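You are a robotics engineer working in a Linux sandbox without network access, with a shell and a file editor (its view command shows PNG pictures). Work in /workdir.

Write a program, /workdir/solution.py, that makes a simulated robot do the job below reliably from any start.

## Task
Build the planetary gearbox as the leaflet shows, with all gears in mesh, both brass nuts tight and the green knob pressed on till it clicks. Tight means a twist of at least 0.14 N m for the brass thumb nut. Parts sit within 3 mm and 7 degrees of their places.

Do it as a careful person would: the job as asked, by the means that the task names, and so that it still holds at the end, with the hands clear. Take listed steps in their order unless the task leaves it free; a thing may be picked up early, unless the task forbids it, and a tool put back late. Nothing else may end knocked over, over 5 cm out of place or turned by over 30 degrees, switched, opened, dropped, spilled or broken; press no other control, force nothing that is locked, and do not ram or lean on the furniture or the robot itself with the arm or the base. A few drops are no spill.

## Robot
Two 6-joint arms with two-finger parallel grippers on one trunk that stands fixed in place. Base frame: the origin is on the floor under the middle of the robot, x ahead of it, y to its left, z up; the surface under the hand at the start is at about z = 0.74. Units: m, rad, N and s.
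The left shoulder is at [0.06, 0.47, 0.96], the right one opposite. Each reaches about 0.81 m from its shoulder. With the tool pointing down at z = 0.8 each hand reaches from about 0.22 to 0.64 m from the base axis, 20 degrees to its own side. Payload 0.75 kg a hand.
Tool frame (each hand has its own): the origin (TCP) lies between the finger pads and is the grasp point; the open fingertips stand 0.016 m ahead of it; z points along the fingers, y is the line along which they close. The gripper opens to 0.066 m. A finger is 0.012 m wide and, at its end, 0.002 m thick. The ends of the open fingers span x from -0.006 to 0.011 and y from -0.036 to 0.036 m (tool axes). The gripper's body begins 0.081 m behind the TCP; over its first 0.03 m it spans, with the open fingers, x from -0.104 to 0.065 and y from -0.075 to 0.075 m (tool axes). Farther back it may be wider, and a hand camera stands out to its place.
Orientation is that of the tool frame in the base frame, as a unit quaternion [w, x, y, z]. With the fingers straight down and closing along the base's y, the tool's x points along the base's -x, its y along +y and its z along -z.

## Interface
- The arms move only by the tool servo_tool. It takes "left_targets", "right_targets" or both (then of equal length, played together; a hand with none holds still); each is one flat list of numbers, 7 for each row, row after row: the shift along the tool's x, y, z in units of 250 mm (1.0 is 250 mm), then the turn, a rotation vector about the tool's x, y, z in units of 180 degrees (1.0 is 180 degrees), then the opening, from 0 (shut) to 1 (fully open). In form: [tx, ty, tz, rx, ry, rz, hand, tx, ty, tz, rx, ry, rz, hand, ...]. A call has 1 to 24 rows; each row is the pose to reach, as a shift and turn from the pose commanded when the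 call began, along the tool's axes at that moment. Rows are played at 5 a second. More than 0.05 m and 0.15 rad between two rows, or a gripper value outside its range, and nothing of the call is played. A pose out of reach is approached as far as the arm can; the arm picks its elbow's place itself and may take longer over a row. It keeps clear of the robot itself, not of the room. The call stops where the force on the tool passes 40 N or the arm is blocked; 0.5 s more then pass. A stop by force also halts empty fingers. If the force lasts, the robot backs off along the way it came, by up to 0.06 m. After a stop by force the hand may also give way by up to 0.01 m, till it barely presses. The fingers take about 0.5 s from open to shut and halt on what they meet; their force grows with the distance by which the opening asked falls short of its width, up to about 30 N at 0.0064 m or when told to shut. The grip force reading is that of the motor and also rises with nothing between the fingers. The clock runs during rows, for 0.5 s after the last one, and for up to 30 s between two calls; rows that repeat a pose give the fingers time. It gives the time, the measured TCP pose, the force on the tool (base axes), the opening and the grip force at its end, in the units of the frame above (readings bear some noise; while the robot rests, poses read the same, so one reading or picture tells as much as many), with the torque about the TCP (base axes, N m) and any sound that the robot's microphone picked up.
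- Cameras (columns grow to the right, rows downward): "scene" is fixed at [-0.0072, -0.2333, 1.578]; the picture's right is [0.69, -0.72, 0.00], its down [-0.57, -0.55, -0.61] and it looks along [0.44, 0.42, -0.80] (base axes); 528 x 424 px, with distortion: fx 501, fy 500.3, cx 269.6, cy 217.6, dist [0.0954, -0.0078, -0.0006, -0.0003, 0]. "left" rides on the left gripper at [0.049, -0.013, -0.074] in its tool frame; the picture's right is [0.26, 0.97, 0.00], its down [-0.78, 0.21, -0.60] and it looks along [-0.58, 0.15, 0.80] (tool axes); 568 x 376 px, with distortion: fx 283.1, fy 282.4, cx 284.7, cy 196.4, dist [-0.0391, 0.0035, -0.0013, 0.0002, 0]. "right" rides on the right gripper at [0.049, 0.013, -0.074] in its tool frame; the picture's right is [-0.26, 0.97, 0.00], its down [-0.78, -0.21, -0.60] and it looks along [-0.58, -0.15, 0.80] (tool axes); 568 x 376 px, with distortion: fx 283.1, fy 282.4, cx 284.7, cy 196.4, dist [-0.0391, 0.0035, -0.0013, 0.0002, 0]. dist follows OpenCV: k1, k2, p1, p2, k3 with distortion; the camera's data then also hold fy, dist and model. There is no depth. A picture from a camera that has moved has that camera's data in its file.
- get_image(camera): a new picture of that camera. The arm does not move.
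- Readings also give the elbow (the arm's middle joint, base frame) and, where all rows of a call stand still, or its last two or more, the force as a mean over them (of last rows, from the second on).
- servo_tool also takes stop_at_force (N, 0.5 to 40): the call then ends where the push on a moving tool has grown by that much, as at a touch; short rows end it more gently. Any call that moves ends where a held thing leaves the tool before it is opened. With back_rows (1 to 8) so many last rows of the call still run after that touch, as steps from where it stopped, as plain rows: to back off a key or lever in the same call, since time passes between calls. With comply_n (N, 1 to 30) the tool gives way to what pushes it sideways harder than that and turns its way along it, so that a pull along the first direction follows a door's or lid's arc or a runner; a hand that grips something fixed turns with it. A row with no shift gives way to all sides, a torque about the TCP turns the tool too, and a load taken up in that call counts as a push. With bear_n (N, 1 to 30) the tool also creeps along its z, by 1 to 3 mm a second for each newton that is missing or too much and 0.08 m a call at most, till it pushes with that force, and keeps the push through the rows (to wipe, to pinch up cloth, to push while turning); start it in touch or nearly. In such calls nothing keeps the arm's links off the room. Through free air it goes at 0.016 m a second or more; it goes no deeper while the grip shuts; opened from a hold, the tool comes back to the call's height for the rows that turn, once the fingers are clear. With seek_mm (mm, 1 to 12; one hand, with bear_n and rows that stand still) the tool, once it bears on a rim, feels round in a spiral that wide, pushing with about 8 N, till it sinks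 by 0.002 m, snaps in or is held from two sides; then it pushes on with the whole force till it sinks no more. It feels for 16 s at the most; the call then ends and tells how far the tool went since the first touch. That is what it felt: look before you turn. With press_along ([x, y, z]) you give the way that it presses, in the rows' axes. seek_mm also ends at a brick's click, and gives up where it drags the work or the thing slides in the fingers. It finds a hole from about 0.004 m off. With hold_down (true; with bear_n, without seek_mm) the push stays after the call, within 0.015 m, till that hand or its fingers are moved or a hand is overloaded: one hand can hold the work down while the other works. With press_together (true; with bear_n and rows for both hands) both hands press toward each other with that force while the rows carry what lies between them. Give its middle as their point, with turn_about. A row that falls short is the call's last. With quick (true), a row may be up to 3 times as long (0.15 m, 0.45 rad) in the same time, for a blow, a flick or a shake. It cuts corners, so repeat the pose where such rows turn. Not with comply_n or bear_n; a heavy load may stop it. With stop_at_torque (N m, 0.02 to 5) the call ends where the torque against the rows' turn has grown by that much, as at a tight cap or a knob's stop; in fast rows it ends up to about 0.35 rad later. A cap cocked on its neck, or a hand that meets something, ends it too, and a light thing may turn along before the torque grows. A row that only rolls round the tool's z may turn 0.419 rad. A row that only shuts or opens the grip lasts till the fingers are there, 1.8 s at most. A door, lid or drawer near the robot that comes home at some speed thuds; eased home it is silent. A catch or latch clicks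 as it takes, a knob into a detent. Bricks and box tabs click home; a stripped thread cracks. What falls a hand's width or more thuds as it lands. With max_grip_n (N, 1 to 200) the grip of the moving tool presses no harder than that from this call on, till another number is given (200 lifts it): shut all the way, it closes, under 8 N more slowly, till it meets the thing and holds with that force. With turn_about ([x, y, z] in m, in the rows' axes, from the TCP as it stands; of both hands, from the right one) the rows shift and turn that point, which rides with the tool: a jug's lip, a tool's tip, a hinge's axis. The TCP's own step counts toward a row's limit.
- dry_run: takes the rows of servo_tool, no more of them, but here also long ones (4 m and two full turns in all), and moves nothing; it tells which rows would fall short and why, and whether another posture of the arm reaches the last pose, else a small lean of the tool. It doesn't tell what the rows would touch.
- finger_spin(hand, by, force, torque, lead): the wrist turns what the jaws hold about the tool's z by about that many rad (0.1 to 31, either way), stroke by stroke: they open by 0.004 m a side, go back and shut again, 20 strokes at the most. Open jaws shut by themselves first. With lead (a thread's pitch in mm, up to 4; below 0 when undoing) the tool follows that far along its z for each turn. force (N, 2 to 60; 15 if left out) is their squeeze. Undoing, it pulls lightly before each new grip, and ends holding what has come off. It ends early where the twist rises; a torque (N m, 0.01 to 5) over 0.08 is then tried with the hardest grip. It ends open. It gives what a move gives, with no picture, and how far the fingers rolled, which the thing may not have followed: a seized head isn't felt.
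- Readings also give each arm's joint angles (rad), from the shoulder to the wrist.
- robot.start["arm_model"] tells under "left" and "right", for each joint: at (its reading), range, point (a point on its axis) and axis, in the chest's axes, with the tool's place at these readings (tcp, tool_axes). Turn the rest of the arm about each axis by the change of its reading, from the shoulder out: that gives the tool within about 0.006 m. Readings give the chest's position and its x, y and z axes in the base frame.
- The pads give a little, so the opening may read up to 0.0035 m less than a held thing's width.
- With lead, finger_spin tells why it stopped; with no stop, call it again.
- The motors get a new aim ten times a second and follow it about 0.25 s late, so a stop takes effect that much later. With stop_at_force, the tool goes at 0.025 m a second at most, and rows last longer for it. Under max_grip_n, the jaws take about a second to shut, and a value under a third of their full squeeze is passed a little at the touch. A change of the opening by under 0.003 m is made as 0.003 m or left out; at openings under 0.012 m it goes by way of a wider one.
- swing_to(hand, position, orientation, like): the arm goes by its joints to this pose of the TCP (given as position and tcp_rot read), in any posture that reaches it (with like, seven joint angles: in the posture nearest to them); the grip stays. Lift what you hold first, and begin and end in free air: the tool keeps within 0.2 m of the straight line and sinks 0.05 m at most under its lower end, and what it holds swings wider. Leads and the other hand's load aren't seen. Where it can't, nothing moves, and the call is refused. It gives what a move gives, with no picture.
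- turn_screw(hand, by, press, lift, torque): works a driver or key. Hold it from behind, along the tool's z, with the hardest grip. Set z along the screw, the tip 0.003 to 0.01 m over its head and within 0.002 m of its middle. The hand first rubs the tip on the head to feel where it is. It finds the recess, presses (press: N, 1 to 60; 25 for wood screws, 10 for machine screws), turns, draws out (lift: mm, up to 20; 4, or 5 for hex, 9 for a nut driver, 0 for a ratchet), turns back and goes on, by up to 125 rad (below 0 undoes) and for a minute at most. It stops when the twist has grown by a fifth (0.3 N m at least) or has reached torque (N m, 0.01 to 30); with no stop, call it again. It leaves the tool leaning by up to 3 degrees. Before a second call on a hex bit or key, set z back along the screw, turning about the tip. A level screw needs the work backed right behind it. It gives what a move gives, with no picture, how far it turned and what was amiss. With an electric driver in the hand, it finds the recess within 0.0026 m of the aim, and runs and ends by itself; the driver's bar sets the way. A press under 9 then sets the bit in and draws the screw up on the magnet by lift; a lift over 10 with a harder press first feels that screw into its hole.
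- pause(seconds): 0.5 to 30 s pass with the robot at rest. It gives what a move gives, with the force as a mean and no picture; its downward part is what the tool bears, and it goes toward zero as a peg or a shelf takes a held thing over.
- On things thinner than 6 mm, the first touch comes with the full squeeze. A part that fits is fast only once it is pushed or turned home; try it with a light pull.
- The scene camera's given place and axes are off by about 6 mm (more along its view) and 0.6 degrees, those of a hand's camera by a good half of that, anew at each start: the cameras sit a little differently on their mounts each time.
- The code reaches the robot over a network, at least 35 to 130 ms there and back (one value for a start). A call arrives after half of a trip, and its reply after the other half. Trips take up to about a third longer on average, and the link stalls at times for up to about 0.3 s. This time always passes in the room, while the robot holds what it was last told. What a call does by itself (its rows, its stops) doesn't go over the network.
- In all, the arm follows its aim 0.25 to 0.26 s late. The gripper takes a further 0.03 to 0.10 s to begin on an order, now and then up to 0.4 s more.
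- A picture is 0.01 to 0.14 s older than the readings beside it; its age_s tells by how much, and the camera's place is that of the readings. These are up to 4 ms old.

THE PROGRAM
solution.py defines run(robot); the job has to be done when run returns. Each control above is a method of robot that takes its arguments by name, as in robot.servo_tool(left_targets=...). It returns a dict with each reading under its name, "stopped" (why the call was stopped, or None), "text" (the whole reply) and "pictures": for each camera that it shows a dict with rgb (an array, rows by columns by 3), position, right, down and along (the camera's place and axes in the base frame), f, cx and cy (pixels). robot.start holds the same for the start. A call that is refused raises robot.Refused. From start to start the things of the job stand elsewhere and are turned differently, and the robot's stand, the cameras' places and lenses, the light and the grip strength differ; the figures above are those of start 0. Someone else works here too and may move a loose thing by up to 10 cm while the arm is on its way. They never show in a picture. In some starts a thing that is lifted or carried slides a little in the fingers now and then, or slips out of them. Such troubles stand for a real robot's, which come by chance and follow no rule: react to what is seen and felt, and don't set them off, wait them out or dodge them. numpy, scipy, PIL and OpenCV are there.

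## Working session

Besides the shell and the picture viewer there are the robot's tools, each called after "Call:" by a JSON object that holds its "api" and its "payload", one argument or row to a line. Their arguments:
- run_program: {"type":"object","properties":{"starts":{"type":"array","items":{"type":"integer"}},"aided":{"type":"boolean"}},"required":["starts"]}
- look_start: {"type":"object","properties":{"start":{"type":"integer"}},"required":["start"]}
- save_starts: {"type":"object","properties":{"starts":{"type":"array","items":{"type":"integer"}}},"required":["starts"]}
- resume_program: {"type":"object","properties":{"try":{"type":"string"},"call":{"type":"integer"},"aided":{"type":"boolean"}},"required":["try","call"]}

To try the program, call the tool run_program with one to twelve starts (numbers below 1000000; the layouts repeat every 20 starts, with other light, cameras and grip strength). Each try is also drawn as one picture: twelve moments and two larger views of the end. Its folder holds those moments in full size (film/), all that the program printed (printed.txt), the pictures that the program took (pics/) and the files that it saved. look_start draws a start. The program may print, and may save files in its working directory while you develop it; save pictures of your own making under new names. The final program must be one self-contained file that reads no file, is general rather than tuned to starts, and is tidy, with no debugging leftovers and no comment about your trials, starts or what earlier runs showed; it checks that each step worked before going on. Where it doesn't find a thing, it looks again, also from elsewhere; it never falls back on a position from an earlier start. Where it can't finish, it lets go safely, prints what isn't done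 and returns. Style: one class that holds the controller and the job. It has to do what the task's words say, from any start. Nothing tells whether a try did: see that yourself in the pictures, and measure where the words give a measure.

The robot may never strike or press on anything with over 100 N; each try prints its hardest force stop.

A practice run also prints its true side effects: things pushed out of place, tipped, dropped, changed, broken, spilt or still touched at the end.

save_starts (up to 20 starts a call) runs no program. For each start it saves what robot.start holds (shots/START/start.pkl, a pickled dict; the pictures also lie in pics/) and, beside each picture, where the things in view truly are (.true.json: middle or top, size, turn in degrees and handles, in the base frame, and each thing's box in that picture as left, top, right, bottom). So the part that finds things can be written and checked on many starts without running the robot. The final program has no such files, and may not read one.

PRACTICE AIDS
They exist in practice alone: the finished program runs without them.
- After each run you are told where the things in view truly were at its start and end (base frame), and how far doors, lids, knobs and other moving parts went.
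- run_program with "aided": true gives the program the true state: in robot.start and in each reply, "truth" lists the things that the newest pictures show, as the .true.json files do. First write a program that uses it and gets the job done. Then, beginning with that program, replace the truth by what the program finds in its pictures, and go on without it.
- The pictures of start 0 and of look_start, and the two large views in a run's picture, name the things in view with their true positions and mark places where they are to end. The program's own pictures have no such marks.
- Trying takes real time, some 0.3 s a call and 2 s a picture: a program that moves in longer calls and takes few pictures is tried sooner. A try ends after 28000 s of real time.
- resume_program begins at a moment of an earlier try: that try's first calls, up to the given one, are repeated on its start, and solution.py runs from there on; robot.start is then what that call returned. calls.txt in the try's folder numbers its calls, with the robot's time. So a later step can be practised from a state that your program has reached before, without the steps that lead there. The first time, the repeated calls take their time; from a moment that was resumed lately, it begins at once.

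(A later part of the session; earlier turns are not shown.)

```bash
cd /workdir; (python dev/t19.py 101 102 104 105 2>&1 | tail -12) & (sleep 5; python dev/t19.py 106 107 109 103 2>&1 | tail -12); wait
```

```text
init 0.6449947357177734 {'bearing': 288, 'carrier': 188, 'axle': 216, 'planet': 144, 'ring': 1768, 'sun': 280, 'cover': 780, 'nut': 216, 'knob': 144} [568, 458]
MB 349
== 101
bear1: l14>(-96,46,t0) c4.3 r35 c1.6 | carr0: l40 c1.7 | axle1: l14>(-96,46,t0) c4.0 r40 c1.2 | axle90: l-40>(-96,46,t0) c4.8 r30 c0.4 | axle88: l-38>(-96,46,t0) c4.5 r30 c0.4 | plan0: r40 c1.3 | plan1: r30 c0.4 | plan0: r-30 c1.3 | ring0: l35 c2.8 | sun1: r34 c0.4 | cove0: r-30 c1.7 | nut178: r38>(-74,-239,t90) c6.5 r-50 c1.5 | nut52: r-7 c1.4 | knob26: r9 c0.3 | 19 s
== 102
bear3: l8 c0.2 | carr164: NONE | axle90: l5>(-48,194,t90) c5.3 l-40>(-59,116,t0) c4.9 l15 c0.2 | axle0: l15 c0.2 | axle1: l15 c0.2 | plan43: l-8 c0.5 | plan0: r35 c0.5 | plan0: r20 c0.2 | ring0: l15 c0.2 | sun115: r-40>(-52,-159,t29) c4.2 r1 c0.3 | cove0: r-25 c1.7 | nut2: r13 c0.2 | nut3: r-42 c2.0 | knob5: r20 c0.3 | 18 s
== 104
bear1: l34 c1.5 | carr21: l9 c0.3 | axle1: l34 c0.7 | axle1: r19 c0.2 | axle1: l39 c1.4 | plan1: r30 c0.4 | plan2: r18 c0.2 | plan0: r15 c0.2 | ring0: l30 c0.5 | sun1: r19 c0.2 | cove0: r-20 c0.9 | nut5: r10 c0.2 | nut6: r37 c1.1 | knob43: r-3 c0.5 | 1 s
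== 105
bear3: l12 c0.3 | carr0: l15 c0.2 | axle1: l15 c0.2 | axle2: l13 c0.2 | axle3: l17 c0.2 | plan1: l14 c0.2 | plan1: r40 c1.3 | plan0: r40 c0.9 | ring23: l19 c0.7 | sun0: r40 c1.4 | cove0: r-40 c4.0 | nut179: l39>(6,251,t90) c6.8 l-50 c1.7 | nut4: l36 c1.2 | knob4: r36 c1.1 | 3 s
MB 649
init 0.7690086364746094 {'bearing': 288, 'carrier': 188, 'axle': 216, 'planet': 144, 'ring': 1768, 'sun': 280, 'cover': 780, 'nut': 216, 'knob': 144} [568, 458]
MB 349
== 106
bear3: l12 c0.3 | carr37: l-6 c0.9 | axle88: l33>(-41,165,t0) c4.7 l25 c0.3 | axle1: l14 c0.2 | axle0: l15 c0.2 | plan1: l30 c0.4 | plan0: l40 c2.8 | plan1: r14>(-95,-162,t0) c3.1 l30 c0.4 | ring0: l15 c0.2 | sun0: r15>(-95,-162,t0) c3.0 l25 c0.3 | cove0: r-40>(-17,-180,t0) c12.4 l-45 c7.1 | nut4: l29 c0.3 | nut5: r17>(-84,-124,t0) c3.0 l20 c0.3 | knob24: l16 c1.0 | 14 s
== 107
bear2: l24 c0.7 | carr19: l6 c0.3 | axle89: l9>(4,249,t90) c5.3 l-40>(4,261,t0) c5.0 l25 c0.3 | axle1: l19 c0.2 | axle1: l34 c0.5 | plan0: l40 c2.8 | plan1: r29>(-94,-38,t0) c3.1 l20 c0.2 | plan0: r30>(-94,-38,t0) c4.0 l35 c1.1 | ring0: l30 c1.0 | sun1: r29>(-94,-38,t0) c3.1 l25 c0.3 | cove0: NONE | nut2: l37 c0.5 | nut31: l9 c1.6 | knob5: r10>(-84,-124,t0) c3.5 l35 c0.8 | 17 s
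== 109
bear2: l10 c0.2 | carr8: l18 c0.2 | axle1: l15 c0.2 | axle90: l10>(-44,131,t90) c5.2 l-40>(-34,137,t0) c4.9 l15 c0.2 | axle1: l19 c0.2 | plan0: r25 c0.3 | plan1: r14 c0.2 | plan1: r15 c0.2 | ring0: l-0 c0.3 | sun90: r-50 c1.7 | cove0: r-15 c0.7 | nut4: r11 c0.2 | nut3: r-26 c2.0 | knob5: r10 c0.2 | 12 s
== 103
bear52: l-12 c2.1 | carr9: l12 c0.2 | axle1: l15 c0.2 | axle1: l14 c0.2 | axle2: l13 c0.2 | plan24: l1 c0.3 | plan1: r25 c0.3 | plan0: r20 c0.2 | ring0: l15 c0.2 | sun1: r24 c0.3 | cove0: r-25 c1.7 | nut4: l13 c0.2 | nut3: l32 c0.6 | knob4: r21 c0.3 | 2 s
MB 684
```

```bash
cd /workdir; grep "^== \|cover\|housing\|ring gear" summ.txt | awk '/^==/{printf "\n%s ",$2; next} {gsub(/[\[\],]/,""); printf "| %s %s %s yaw %s t%s ", $3,$4,$5,$11,$13}' | sed 's/housing/H/' | cut -c1-170; echo
```

```text
0 | H 0.48 0.17 yaw -90.0 t0 | gear 0.542 0.365 yaw -90.0 t0 | cover 0.565 -0.018 yaw -117.0 t0 
1 | H 0.58 -0.03 yaw -90.0 t0 | gear 0.634 0.188 yaw 83.0 t0 | cover 0.642 -0.225 yaw -90.0 t0 
2 | H 0.43 0.07 yaw -90.0 t0 | gear 0.484 0.319 yaw -25.0 t0 | cover 0.513 -0.151 yaw -16.0 t0 
3 | H 0.43 0.07 yaw -90.0 t0 | gear 0.511 0.342 yaw 85.0 t0 | cover 0.492 -0.125 yaw -90.0 t0 
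4 | H 0.53 -0.03 yaw -90.0 t0 | gear 0.618 0.174 yaw 155.0 t0 | cover 0.592 -0.225 yaw -90.0 t0 
5 | H 0.53 0.07 yaw -90.0 t0 | gear 0.632 0.265 yaw 177.0 t0 | cover 0.617 -0.134 yaw 151.0 t0 
6 | H 0.58 0.12 yaw -90.0 t0 | gear 0.642 0.315 yaw -90.0 t0 | cover 0.642 -0.075 yaw -90.0 t0 
7 | H 0.58 0.07 yaw -90.0 t0 | gear 0.649 0.236 yaw 11.0 t0 | cover 0.669 -0.147 yaw -58.0 t0 
8 | H 0.53 0.07 yaw -90.0 t0 | gear 0.627 0.221 yaw -176.0 t0 | cover 0.629 -0.083 yaw 180.0 t0 
9 | H 0.43 0.02 yaw -90.0 t0 | gear 0.492 0.215 yaw -90.0 t0 | cover 0.52 -0.224 yaw 63.0 t0 
10 | H 0.48 0.02 yaw -90.0 t0 | gear 0.534 0.281 yaw 89.0 t0 | cover 0.542 -0.175 yaw -90.0 t0 
11 | H 0.53 0.12 yaw -90.0 t0 | gear 0.592 0.315 yaw -90.0 t0 | cover 0.613 -0.043 yaw 92.0 t0 
12 | H 0.48 -0.03 yaw -90.0 t0 | gear 0.538 0.195 yaw -86.0 t0 | cover 0.576 -0.27 yaw -105.0 t0 
13 | H 0.43 0.12 yaw -90.0 t0 | gear 0.509 0.367 yaw 63.0 t0 | cover 0.522 -0.139 yaw -111.0 t0 
14 | H 0.53 0.17 yaw -90.0 t0 | gear 0.592 0.365 yaw -90.0 t0 | cover 0.621 -0.108 yaw 71.0 t0 
15 | H 0.53 0.12 yaw -90.0 t0 | gear 0.592 0.315 yaw -90.0 t0 | cover 0.592 -0.075 yaw -90.0 t0 
16 | H 0.43 0.07 yaw -90.0 t0 | gear 0.492 0.265 yaw -90.0 t0 | cover 0.518 -0.195 yaw 15.0 t0 
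17 | H 0.48 0.12 yaw -90.0 t0 | gear 0.541 0.388 yaw 97.0 t0 | cover 0.542 -0.075 yaw -90.0 t0 
18 | H 0.43 0.07 yaw -90.0 t0 | gear 0.505 0.308 yaw -115.0 t0 | cover 0.492 -0.125 yaw -90.0 t0 
19 | H 0.43 0.17 yaw -90.0 t0 | gear 0.528 0.338 yaw -82.0 t0 | cover 0.517 -0.081 yaw 174.0 t0 
```

```bash
cd /workdir; ls; wc -c src/*; cat summ.txt | head -60
```

```text
dev
pics
runs
shots
solution.py
src
start0
summ.py
summ.txt
v
  1900 src/a_math.py
  5614 src/b_shape.py
  3846 src/c_kit.py
 13409 src/d_see.py
  4620 src/e_hand.py
  3747 src/e_kin.py
  1548 src/e_land.py
  9935 src/e_search.py
  4344 src/e_take.py
  9162 src/f_core.py
  8459 src/g_move.py
  7524 src/h_look.py
  6156 src/i_find.py
  5939 src/i_plan.py
 11279 src/j_hold.py
  5418 src/j_nuts.py
  8543 src/k_job.py
111443 total
== 0 [0.364, 0.3291, 1.0814] [0.3532, -0.0168, 0.9629] [-0.0001, -0.0001, 0.96] [-0.0072 -0.2333  1.578 ] {'scene': ((424, 528, 3), 501.0), 'right': ((376, 568, 3), 283.1), 'left': ((376, 568, 3), 283.1)}
  black ball bearing       [0.417, 0.338, 0.756] loc -0.168 -0.063 yaw -141.0 tilt 0 [0.752, 0.76] [0.026, 0.026, 0.008]
  black gearbox housing    [0.48, 0.17, 0.779] loc 0.000 0.000 yaw -90.0 tilt 0 [0.752, 0.806] [0.15, 0.112, 0.054]
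  brass thumb nut          [0.336, 0.219, 0.746] loc -0.049 -0.144 yaw 175.0 tilt 0 [0.74, 0.753] [0.02, 0.02, 0.013]
  brass thumb nut          [0.352, -0.02, 0.758] loc 0.190 -0.128 yaw -16.0 tilt 0 [0.752, 0.765] [0.02, 0.02, 0.013]
  gearbox kit board        [0.48, 0.17, 0.75] loc 0.000 0.000 yaw -90.0 tilt 0 [0.74, 0.761] [0.64, 0.26, 0.021]
  green drive knob         [0.359, -0.086, 0.759] loc 0.256 -0.121 yaw -1.0 tilt 0 [0.752, 0.766] [0.032, 0.032, 0.014]
  grey ring gear           [0.542, 0.365, 0.759] loc -0.195 0.062 yaw -90.0 tilt 0 [0.752, 0.766] [0.143, 0.108, 0.014]
  orange planet gear       [0.333, 0.175, 0.753] loc -0.005 -0.147 yaw 175.0 tilt 22 [0.739, 0.766] [0.035, 0.035, 0.014]
  orange planet gear       [0.445, -0.005, 0.759] loc 0.175 -0.035 yaw -90.0 tilt 0 [0.752, 0.766] [0.035, 0.035, 0.014]
  orange planet gear       [0.445, -0.06, 0.759] loc 0.230 -0.035 yaw -90.0 tilt 0 [0.752, 0.766] [0.035, 0.035, 0.014]
  steel planet axle        [0.465, 0.373, 0.764] loc -0.203 -0.015 yaw -114.0 tilt 0 [0.752, 0.776] [0.01, 0.01, 0.024]
  steel planet axle        [0.354, 0.391, 0.764] loc -0.221 -0.126 yaw 77.0 tilt 0 [0.752, 0.776] [0.01, 0.01, 0.024]
  steel planet axle        [0.489, 0.478, 0.764] loc -0.308 0.009 yaw -87.0 tilt 0 [0.752, 0.776] [0.01, 0.01, 0.024]
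  teal planet carrier      [0.385, 0.493, 0.753] loc -0.323 -0.095 yaw -149.0 tilt 16 [0.732, 0.773] [0.07, 0.063, 0.017]
  white gearbox cover      [0.565, -0.018, 0.758] loc 0.188 0.085 yaw -117.0 tilt 0 [0.752, 0.765] [0.143, 0.108, 0.013]
  yellow sun gear          [0.441, -0.171, 0.762] loc 0.341 -0.039 yaw -170.0 tilt 30 [0.731, 0.792] [0.035, 0.035, 0.046]
== 1 [0.2813, 0.07, 1.0463] [0.3123, -0.1667, 1.0636] [0.0, -0.0, 0.9599] [0.1998 0.6618 1.8632] {'scene': ((424, 528, 3), 567.8), 'right': ((376, 568, 3), 283.1), 'left': ((376, 568, 3), 283.1)}
  black ball bearing       [0.539, 0.304, 0.744] loc -0.334 -0.041 yaw -107.0 tilt 0 [0.74, 0.748] [0.026, 0.026, 0.008]
  black gearbox housing    [0.58, -0.03, 0.779] loc 0.000 0.000 yaw -90.0 tilt 0 [0.752, 0.806] [0.15, 0.112, 0.054]
  brass thumb nut          [0.411, -0.056, 0.746] loc 0.026 -0.169 yaw 10.0 tilt 180 [0.74, 0.753] [0.02, 0.02, 0.013]
  brass thumb nut          [0.436, -0.247, 0.749] loc 0.217 -0.144 yaw -2.0 tilt 51 [0.737, 0.761] [0.02, 0.02, 0.013]
  gearbox kit board        [0.58, -0.03, 0.75] loc 0.000 0.000 yaw -90.0 tilt 0 [0.74, 0.761] [0.64, 0.26, 0.021]
  green drive knob         [0.434, -0.338, 0.753] loc 0.308 -0.146 yaw 147.0 tilt 24 [0.738, 0.768] [0.032, 0.032, 0.014]
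  grey ring gear           [0.634, 0.188, 0.759] loc -0.218 0.054 yaw 83.0 tilt 0 [0.752, 0.766] [0.143, 0.108, 0.014]
  orange planet gear       [0.459, -0.164, 0.759] loc 0.134 -0.121 yaw -11.0 tilt 0 [0.752, 0.766] [0.035, 0.035, 0.014]
  orange planet gear       [0.531, -0.195, 0.759] loc 0.165 -0.049 yaw -70.0 tilt 0 [0.752, 0.766] [0.035, 0.035, 0.014]
  orange planet gear       [0.542, -0.273, 0.759] loc 0.243 -0.038 yaw 85.0 tilt 0 [0.752, 0.766] [0.035, 0.035, 0.014]
  steel planet axle        [0.53, 0.09, 0.764] loc -0.120 -0.050 yaw -21.0 tilt 0 [0.752, 0.776] [0.01, 0.01, 0.024]
  steel planet axle        [0.426, -0.009, 0.745] loc -0.021 -0.154 yaw -88.0 tilt 90 [0.739, 0.751] [0.01, 0.01, 0.024]
  steel planet axle        [0.432, 0.041, 0.745] loc -0.071 -0.148 yaw 91.0 tilt 90 [0.739, 0.751] [0.01, 0.01, 0.024]
  teal planet carrier      [0.453, 0.267, 0.76] loc -0.297 -0.127 yaw 88.0 tilt 0 [0.752, 0.769] [0.07, 0.063, 0.017]
  white gearbox cover      [0.642, -0.225, 0.758] loc 0.195 0.062 yaw -90.0 tilt 0 [0.752, 0.765] [0.143, 0.108, 0.013]
  yellow sun gear          [0.507, -0.383, 0.763] loc 0.353 -0.073 yaw -83.0 tilt 0 [0.74, 0.786] [0.035, 0.035, 0.046]
== 2 [0.3962, 0.2357, 0.9993] [0.3405, -0.0961, 1.0125] [0.0001, 0.0, 0.9599] [-0.033  -0.3625  1.5985] {'scene': ((424, 528, 3), 512.1), 'right': ((376, 568, 3), 283.1), 'left': ((376, 568, 3), 283.1)}
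  black ball bearing       [0.39, 0.182, 0.756] loc -0.112 -0.040 yaw 21.0 tilt 0 [0.752, 0.76] 
  black gearbox housing    [0.43, 0.07, 0.779] loc 0.000 0.000 yaw -90.0 tilt 0 [0.752, 0.806] 
  brass thumb nut          [0.461, -0.043, 0.758] loc 0.113 0.031 yaw -172.0 tilt 0 [0.752, 0.765] 
  brass thumb nut          [0.281, -0.153, 0.746] loc 0.223 -0.149 yaw -102.0 tilt 0 [0.74, 0.753] 
  gearbox kit board        [0.43, 0.07, 0.75] loc 0.000 0.000 yaw -90.0 tilt 0 [0.74, 0.761] [0.64, 0.26, 0.021]
  green drive knob         [0.348, -0.211, 0.759] loc 0.281 -0.082 yaw 179.0 tilt 0 [0.752, 0.766] 
  grey ring gear           [0.484, 0.319, 0.759] loc -0.249 0.054 yaw -25.0 tilt 0 [0.752, 0.766] 
  orange planet gear       [0.294, 0.056, 0.756] loc 0.014 -0.136 yaw 142.0 tilt 43 [0.735, 0.778] 
  orange planet gear       [0.395, -0.105, 0.759] loc 0.175 -0.035 yaw -90.0 tilt 0 [0.752, 0.766] 
  orange planet gear       [0.395, -0.16, 0.759] loc 0.230 -0.035 yaw -90.0 tilt 0 [0.752, 0.766] 
  steel planet axle        [0.278, 0.216, 0.745] loc -0.146 -0.152 yaw -79.0 tilt 90 [0.738, 0.752] 
  steel planet axle        [0.395, 0.217, 0.764] loc -0.147 -0.035 yaw 73.0 tilt 0 [0.752, 0.776] 
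  steel planet axle        [0.441, 0.218, 0.764] loc -0.148 0.011 yaw -116.0 tilt 0 [0.752, 0.776] 
  teal planet carrier      [0.286, 0.288, 0.75] loc -0.218 -0.144 yaw 98.0 tilt 15 [0.732, 0.767] 
  white gearbox cover      [0.513, -0.151, 0.758] loc 0.221 0.083 yaw -16.0 tilt 0 [0.752, 0.765] 
  yellow sun gear          [0.382, -0.32, 0.753] loc 0.390 -0.048 yaw 171.0 tilt 117 [0.724, 0.783] 
== 3 [0.321, 0.1503, 1.0361] [0.3395, -0.1011, 0.9904] [0.0001, 0.0, 0.9599] [ 0.3085 -0.6975  1.3958] {'scene': ((424, 528, 3), 506.3), 'right': ((376, 568, 3), 283.1), 'left': ((376, 568, 3), 283.1)}
  black ball bearing       [0.295, 0.188, 0.752] loc -0.118 -0.135 yaw -175.0 tilt 51 [0.739, 0.765] 
  black gearbox housing    [0.43, 0.07, 0.779] loc 0.000 0.000 yaw -90.0 tilt 0 [0.752, 0.806] 
  brass thumb nut          [0.374, -0.042, 0.758] loc 0.112 -0.056 yaw 99.0 tilt 0 [0.752, 0.765] 
  brass thumb nut          [0.342, -0.149, 0.758] loc 0.219 -0.088 yaw -13.0 tilt 0 [0.752, 0.765] 
  gearbox kit board        [0.43, 0.07, 0.75] loc 0.000 0.000 yaw -90.0 tilt 0 [0.74, 0.761] [0.64, 0.26, 0.021]
  green drive knob         [0.282, -0.203, 0.747] loc 0.273 -0.148 yaw 146.0 tilt 0 [0.74, 0.754] 
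  grey ring gear           [0.511, 0.342, 0.759] loc -0.272 0.081 yaw 85.0 tilt 0 [0.752, 0.766] 
  orange planet gear       [0.285, 0.026, 0.753] loc 0.044 -0.145 yaw -158.0 tilt 24 [0.738, 0.769] 
```

```bash
cd /workdir; cat src/i_plan.py src/e_take.py src/e_kin.py
```

```text
    # ------------------------------------------------------------ planning

    def obstacles(self, part):
        height = self.terrain(without=part)
        return [fenced(height, radius) for radius in (1, 4, 9)]

    def hand_costs(self, arm, hands, opening, maps):
        """What speaks against these hand poses: strained joints, tight room, a low camera, earlier setbacks."""
        costs = np.full(len(hands), np.inf)
        k = np.flatnonzero(hands[:, 2, 2] < -STEEPEST)
        costs[k] = (strain(self.joints(arm, hands[k])) + 0.5 * strain(self.joints(arm, lifted(hands[k], 25)))
                    + 1.2 * (1 + hands[k, 2, 2]) + 3 * hands[k, 2, 1] ** 2
                    + 0.8 * (1 + hands[k, 2, :3] @ arm.mount[:3, 2]) + 15 * leaning(hands[k], 55 * DEG))
        for hand in self.setbacks:
            costs[k] += 1.2 * np.exp(-(((hands[k] - hand) / [0.45, 0.45, 0.45, 15]) ** 2).sum((1, 2)))
        tips, rest = hand_skin(opening)
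        for points, height, least, enough in ((tips, maps[0], 0, 2.5), (rest, maps[1], 3, 14),
                                              (tips, maps[1], -np.inf, 0), (rest, maps[2], -np.inf, 3)):
            k = np.flatnonzero(np.isfinite(costs))
            room = clearance(hands[k], points, height)
            lack = np.clip((enough - room) / (enough - least if least > -np.inf else 4), 0, 1)
            costs[k] += np.where(room < least, np.inf, lack ** 2)
        return costs

    def grip_costs(self, arm, poses, same, grips, play, maps, final=False):
        """For each pose of a part and each grip, the least cost and the number of its likeness.

        The final pose calls for fine steering, which a hand does badly when it leans far.
        """
        costs = np.full((len(poses), len(same), len(grips.hands)), np.inf)
        frames = poses[:, None] @ same
        rise = frames[:, :, 2, :3] @ grips.hands[:, :3, 1:3].transpose(2, 1, 0)[:, None]
        level = np.abs(rise[0]) < np.abs(rise[0]).min(1, keepdims=True) + (0.6 if len(poses) == 1 else 0.05)
        for width in np.unique(grips.widths):
            i, j, k = np.nonzero((rise[1] < -STEEPEST) & level & (grips.widths == width))
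            hands = frames[i, j] @ grips.hands[k]
            costs[i, j, k] = self.hand_costs(arm, hands, min(WIDE, width + play), maps) + 14 * final * leaning(hands, 44 * DEG)
        return costs.min(1) + grips.costs, costs.argmin(1)

    def free_places(self, part, turns):
        """The poses in which a part, turned in these ways, would touch clear spots of the board."""
        shape = self.shapes[part.kind]
        taken = np.abs(self.terrain(without=part)) > 0.5
        room = cv2.distanceTransform((~taken).astype(np.uint8), cv2.DIST_L2, 5)
        room[:, GROUND_X > 90] = 0
        need = np.hypot(*shape.cloud[:, :2].T).max() + (14 if part.kind in ("axle", "sun") else 7)
        spots = []
        while room.max() > need and len(spots) < 24:
            row, column = np.unravel_index(room.argmax(), room.shape)
            spots.append(shift(GROUND_X[column], GROUND_Y[row]))
            cv2.circle(room, (int(column), int(row)), 42, 0, -1)
        turns = np.array([lifted(t, -carry(t, shape.cloud)[:, 2].min()) for t in turns @ shift(*-shape.middle)])
        return (np.reshape(spots, (-1, 1, 4, 4)) @ turns).reshape(-1, 4, 4)

    def plan(self, part, goals, regrip=True, direct=True):
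        """The first leg of the cheapest way to take a part to one of the goals, maybe by new grips.

        It tells the arm, the hand's pose in the part, the width, and where to take the part.
        """
        shape, maps, grips = self.shapes[part.kind], self.obstacles(part), self.grips[part.kind]
        same, here = likenesses(part.kind, shape), likenesses(part.kind, shape, part.pose)
        if part.arm:
            mine = Record(hands=inv(part.grip)[None], widths=np.array([part.width]), costs=np.zeros(1))
            starts = [(part.arm, mine, np.zeros(1), np.eye(4)[None])]
        else:
            picks = [self.grip_costs(arm, part.pose[None], here, grips, PICK_PLAY, maps) for arm in self.arms]
            starts = [(arm, grips, costs[0], here[which[0]]) for arm, (costs, which) in zip(self.arms, picks)]

        def best_leg(poses, onward, final):
            legs = []
            for arm, held, costs, frames in starts:
                usable = np.flatnonzero(np.isfinite(costs))
                if len(usable) and len(poses):
                    some = Record(**{name: value[usable] for name, value in vars(held).items()})
                    ends, which = self.grip_costs(arm, poses, same, some, PLACE_PLAY, maps, final)
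                    total = costs[usable] + ends + onward[:, None]
                    i, k = np.unravel_index(total.argmin(), total.shape)
                    legs.append(Record(cost=total[i, k], arm=arm, hand=frames[usable[k]] @ some.hands[k], final=final,
                                       width=some.widths[k], goal=i, place=poses[i], likeness=same[which[i, k]]))
            return min(legs, key=lambda leg: leg.cost, default=Record(cost=np.inf))

        leg = best_leg(goals, np.zeros(len(goals)), True) if direct else Record(cost=np.inf)
        if regrip and leg.cost > REGRIP + 2:
            places = self.free_places(part, resting_turns(part.kind))
            ends = np.array([self.grip_costs(arm, goals, same, grips, PLACE_PLAY, maps, True)[0].min(0)
                             for arm in self.arms])
            stops = np.array([self.grip_costs(arm, places, same, grips, PICK_PLAY, maps)[0] for arm in self.arms])
            for _ in range(3 * bool(len(places))):
                onward = (stops + ends[:, None]).min((0, 2)) + REGRIP
                ends = np.minimum(ends, (stops + onward[:, None]).min(1))
            if len(places):
                leg = min(leg, best_leg(lifted(places, 1), onward, False), key=lambda leg: leg.cost)
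        return leg if np.isfinite(leg.cost) else None


# ---------------------------------------------------------------- grips

# Where each kind can be gripped: the hand's turns about the part's axis (degrees), the point
# between the fingers, the width there, and where the tips may be from that point (aside, beyond, cost).
DEEP = ((0, 2.5, 0), (0, 0, 0.4))
SITES = {
    "bearing": [([0], (0, 0, 6.5), 26, ((0, 1.5, 0), (0, 0.6, 0.4), (3, 2, 0.3), (-3, 2, 0.3)))],
    "carrier": [([0], (18, 0, 12), 16, DEEP)],
    "axle": [([0], (0, 0, 17), 10, DEEP), ([0], (0, 0, 14), 10, ((0, 0, 0.6),))],
    "planet": [([0], (0, 0, 8), 34.4, DEEP)],
    "ring": [(range(25, 160, 10), (0, 48.7, 7), 10.8, DEEP)],
    "sun": [([0, 10, 20], (0, 0, 30), 12, DEEP), ([0], (0, 0, 15), 34.4, ((0, 2, 1.2),))],
    "cover": [(range(0, 180, 15), (0, 0, 11), 26.2, ((0, 3.5, 0), (0, 1.5, 0.3), (0, 0.5, 0.8))),
              (range(25, 160, 10), (0, 50.5, 5), 7, ((0, 1, 1.5),))],
    "nut": [([0], (0, 0, 8.5), 20.5, DEEP), ([0], (0, 0, 7), 20.5, ((0, 0, 0.6),))],
    "knob": [([0], (0, 0, 7.5), 31.2, DEEP)],
}
# The tilts, besides upright, in which a kind can be laid down for a new grip.
LYING = {"axle": [90], "nut": [90], "knob": [90], "sun": [29, 117]}
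STEEPEST = np.cos(63 * DEG)


def make_grips(kind, shape):
    """The ways to hold a part: hand poses in the part's frame, with their widths and costs."""
    hands, widths, costs = [], [], []
    leans = np.arange(-180, 180, 5) * DEG
    for angles, point, width, depths in SITES[kind]:
        rolls = about(2, [0, np.pi] if any(point[:2]) else [0])
        turns = (about(2, np.array(angles) * DEG)[:, None, None] @ shift(*point) @ rolls[:, None] @ DOWN
                 @ about(1, leans)).reshape(-1, 4, 4)
        tips, rest = hand_skin(width + 2.5)
        points = np.vstack([tips + (1.5, 0, 0), tips - (1.5, 0, 0), rest])
        for aside, depth, cost in depths:
            poses = np.array([hand for hand in turns @ shift(aside, 0, depth) if not filled(shape, carry(hand, points)).any()])
            hands.append(poses)
            widths += [width] * len(poses)
            costs += [cost] * len(poses)
    return Record(hands=np.vstack(hands), widths=np.array(widths), costs=np.array(costs, float))


def likenesses(kind, shape, where=np.eye(4)):
    """The moves, in its own frame, after which a part at this pose looks the same."""
    level = 0 if PERIODS[kind] else np.arctan2(where[2, 1], where[2, 0])
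    spins = about(2, level + np.arange(0, 2 * np.pi - 0.01, PERIODS[kind] or 10 * DEG))
    if kind in TWO_FACED:
        return np.r_[spins, spins @ shift(z=shape.hi[2]) @ turn(y=np.pi)]
    return spins


def resting_turns(kind):
    """The turns in which a part stays put on a level top."""
    upright = about(2, np.arange(0, PERIODS[kind] or 0.1, 15 * DEG))
    return np.array([*upright, *(turn(z=a * DEG) @ turn(y=t * DEG) for t in LYING.get(kind, []) for a in range(0, 360, 30))])


def leaning(hands, free):
    """How much farther than this angle the hands lean from straight down."""
    return np.maximum(np.arccos(np.clip(-hands[:, 2, 2], -1, 1)) - free, 0)


def backing(hand):
    """The way up that keeps a thing between the open fingers."""
    return unit(UP - hand[:3, 1] * hand[2, 1])


def backed(hand, distance):
    return shift(*distance * backing(hand)) @ hand


PICK_PLAY, PLACE_PLAY, REGRIP = 9.0, 3.0, 2.5
# The turn by which the seat of a kind repeats, where its turn matters.
KEYED = {"planet": 30 * DEG, "ring": np.pi, "sun": 30 * DEG, "cover": np.pi}
MESH_PLAY = 5.5 * DEG  # the chamfers of the ring turn a planet into mesh from this far off
# For each kind, heights above its place: where it first meets what guides it there, where it may be
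# let go, and up to where it counts as seated (a nut or the knob stands proud till it is made fast).
FITS = {kind: Record(entry=entry, drop=drop, seated=seated) for kind, entry, drop, seated in (
    ("bearing", 5, 3, 4), ("carrier", 7, 1.5, 3.5), ("axle", 8, 1.5, 5), ("planet", 16, 2, 4), ("ring", 30, 2, 2.2),
    ("sun", 14, 1, 4), ("cover", 23, 3, 2.5), ("nut", 7.8, 6.3, 8.2), ("knob", 11, 4, 8.2))}
# Turning a nut: the fingers' opening, the step of a stroke and the thread's pitch.
NUT_GAP, NOTCH, PITCH = 30.0, 6 * DEG, 1.0
THREAD = 7.6  # the advance that a nut is given: its way down the stud and some to spare
SNUG, TIGHT = 0.09, 0.15  # N m
# ---------------------------------------------------------------- the arm

UPPER, FOREARM, WRIST = np.array([59.55, 0.0, 300.0]), 300.0, 200.0
TIP = shift(2.3, 0, 16.7)
DOWN = turn(y=np.pi)
JOINT_LOW = np.array([-2.6, -1.2, 0.47, -2.2, 0.35, -2.9])
JOINT_HIGH = np.array([2.6, 1.14, 2.55, 2.2, 2.05, 2.9])
JOINT_EASE = np.array([0.2, 0.15, 0.42, 0.3, 0.4, 0.12])
TRUNK = (165, -100)  # from the shoulder: the hand must stay ahead of this x or above this z
FINE_JOINTS = np.array([False, True, False, True, True, True])


def about(axis, angles):
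    """A stack of poses that turn about one axis."""
    angles = np.asarray(angles, float)
    t = np.tile(np.eye(4), angles.shape + (1, 1))
    i, j = (axis + 1) % 3, (axis + 2) % 3
    t[..., i, i] = t[..., j, j] = np.cos(angles)
    t[..., j, i], t[..., i, j] = np.sin(angles), -np.sin(angles)
    return t


def forward(q):
    """The tool's pose from the shoulder, for joint angles in the right arm's sense."""
    q = np.moveaxis(np.asarray(q, float), -1, 0)
    return (about(2, q[0]) @ about(1, q[1]) @ shift(*UPPER) @ about(1, q[2]) @ shift(z=FOREARM)
            @ about(2, q[3]) @ about(1, q[4]) @ about(2, q[5]) @ shift(z=WRIST))


def backward(tool):
    """The joint angles for tool poses; beyond its reach the arm comes out stretched."""
    x, y, z = np.moveaxis(tool[..., :3, 3] - WRIST * tool[..., :3, 2], -1, 0)
    upper, kink = np.linalg.norm(UPPER), np.arctan2(UPPER[0], UPPER[2])
    d = np.clip(np.sqrt(x * x + y * y + z * z), 60, upper + FOREARM - 0.8)
    waist = np.arctan2(y, x)
    shoulder = (np.arctan2(np.hypot(x, y), z) - kink
                - np.arccos((upper ** 2 + d * d - FOREARM ** 2) / (2 * upper * d)))
    elbow = np.arccos((d * d - upper ** 2 - FOREARM ** 2) / (2 * upper * FOREARM)) + kink
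    m = about(1, -shoulder - elbow) @ about(2, -waist) @ tool
    return np.stack([waist, shoulder, elbow, np.arctan2(m[..., 1, 2], m[..., 0, 2]),
                     np.arccos(np.clip(m[..., 2, 2], -1, 1)),
                     np.arctan2(m[..., 2, 1], -m[..., 2, 0])], -1)


def jacobian(q):
    """The step of the hand, in its own axes, for each radian of each joint."""
    d = inv(forward(q) @ TIP) @ forward(q + 1e-5 * np.eye(6)) @ TIP
    return np.array([d[:, 0, 3], d[:, 1, 3], d[:, 2, 3], d[:, 2, 1], d[:, 0, 2], d[:, 1, 0]]) / 1e-5


def strain(q):
    """A cost for postures that stretch the arm, crowd the trunk or near the joints' ends; infinite beyond these."""
    room = np.minimum(q - JOINT_LOW, JOINT_HIGH - q)
    palm = forward(q) @ [0, 0, -95, 1]
    leeway = np.hypot(np.maximum(palm[..., 0] - TRUNK[0], 0), np.maximum(palm[..., 2] - TRUNK[1], 0))
    cost = ((np.clip(1 - room / JOINT_EASE, 0, 1) ** 2).sum(-1) + 3 * np.clip((0.82 - q[..., 2]) / 0.3, 0, 9) ** 2
            + 3 * np.clip(2 - leeway / 30, 0, 2) ** 2)
    return np.where(room.min(-1) < 0, np.inf, cost)


def straight(a, b, stride=12.0, twist=0.1):
    """Poses along the straight way from a to b, without a."""
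    d = gap(a, b)
    count = int(max(np.linalg.norm(d[:3]) / stride, np.linalg.norm(d[3:]) / twist)) + 1
    return np.array([a @ step(d * k / count) for k in range(1, count + 1)])


def slack(q):
    """How far each joint's aim leads the joint when it moves down (row 0) or up (row 1) in angle."""
    forearm = 3.6 * np.sin(q[1] + q[2])
    load = forearm + 6.6 * np.sin(q[1] + 0.2)
    return 1e-3 * np.array([[-2, -12 - 4.7 * load, -2 - 3 * forearm, -1, -2, -1],
                            [2, 8 - 1.8 * load, 5 - forearm, 1, 0, 1]])


def adjoint(t):
    """Takes a small step in the frame of a parent to the frame that has the pose t in it."""
    r = t[:3, :3].T
    return np.block([[r, r @ np.cross(np.eye(3), -t[:3, 3])], [np.zeros((3, 3)), r]])
```

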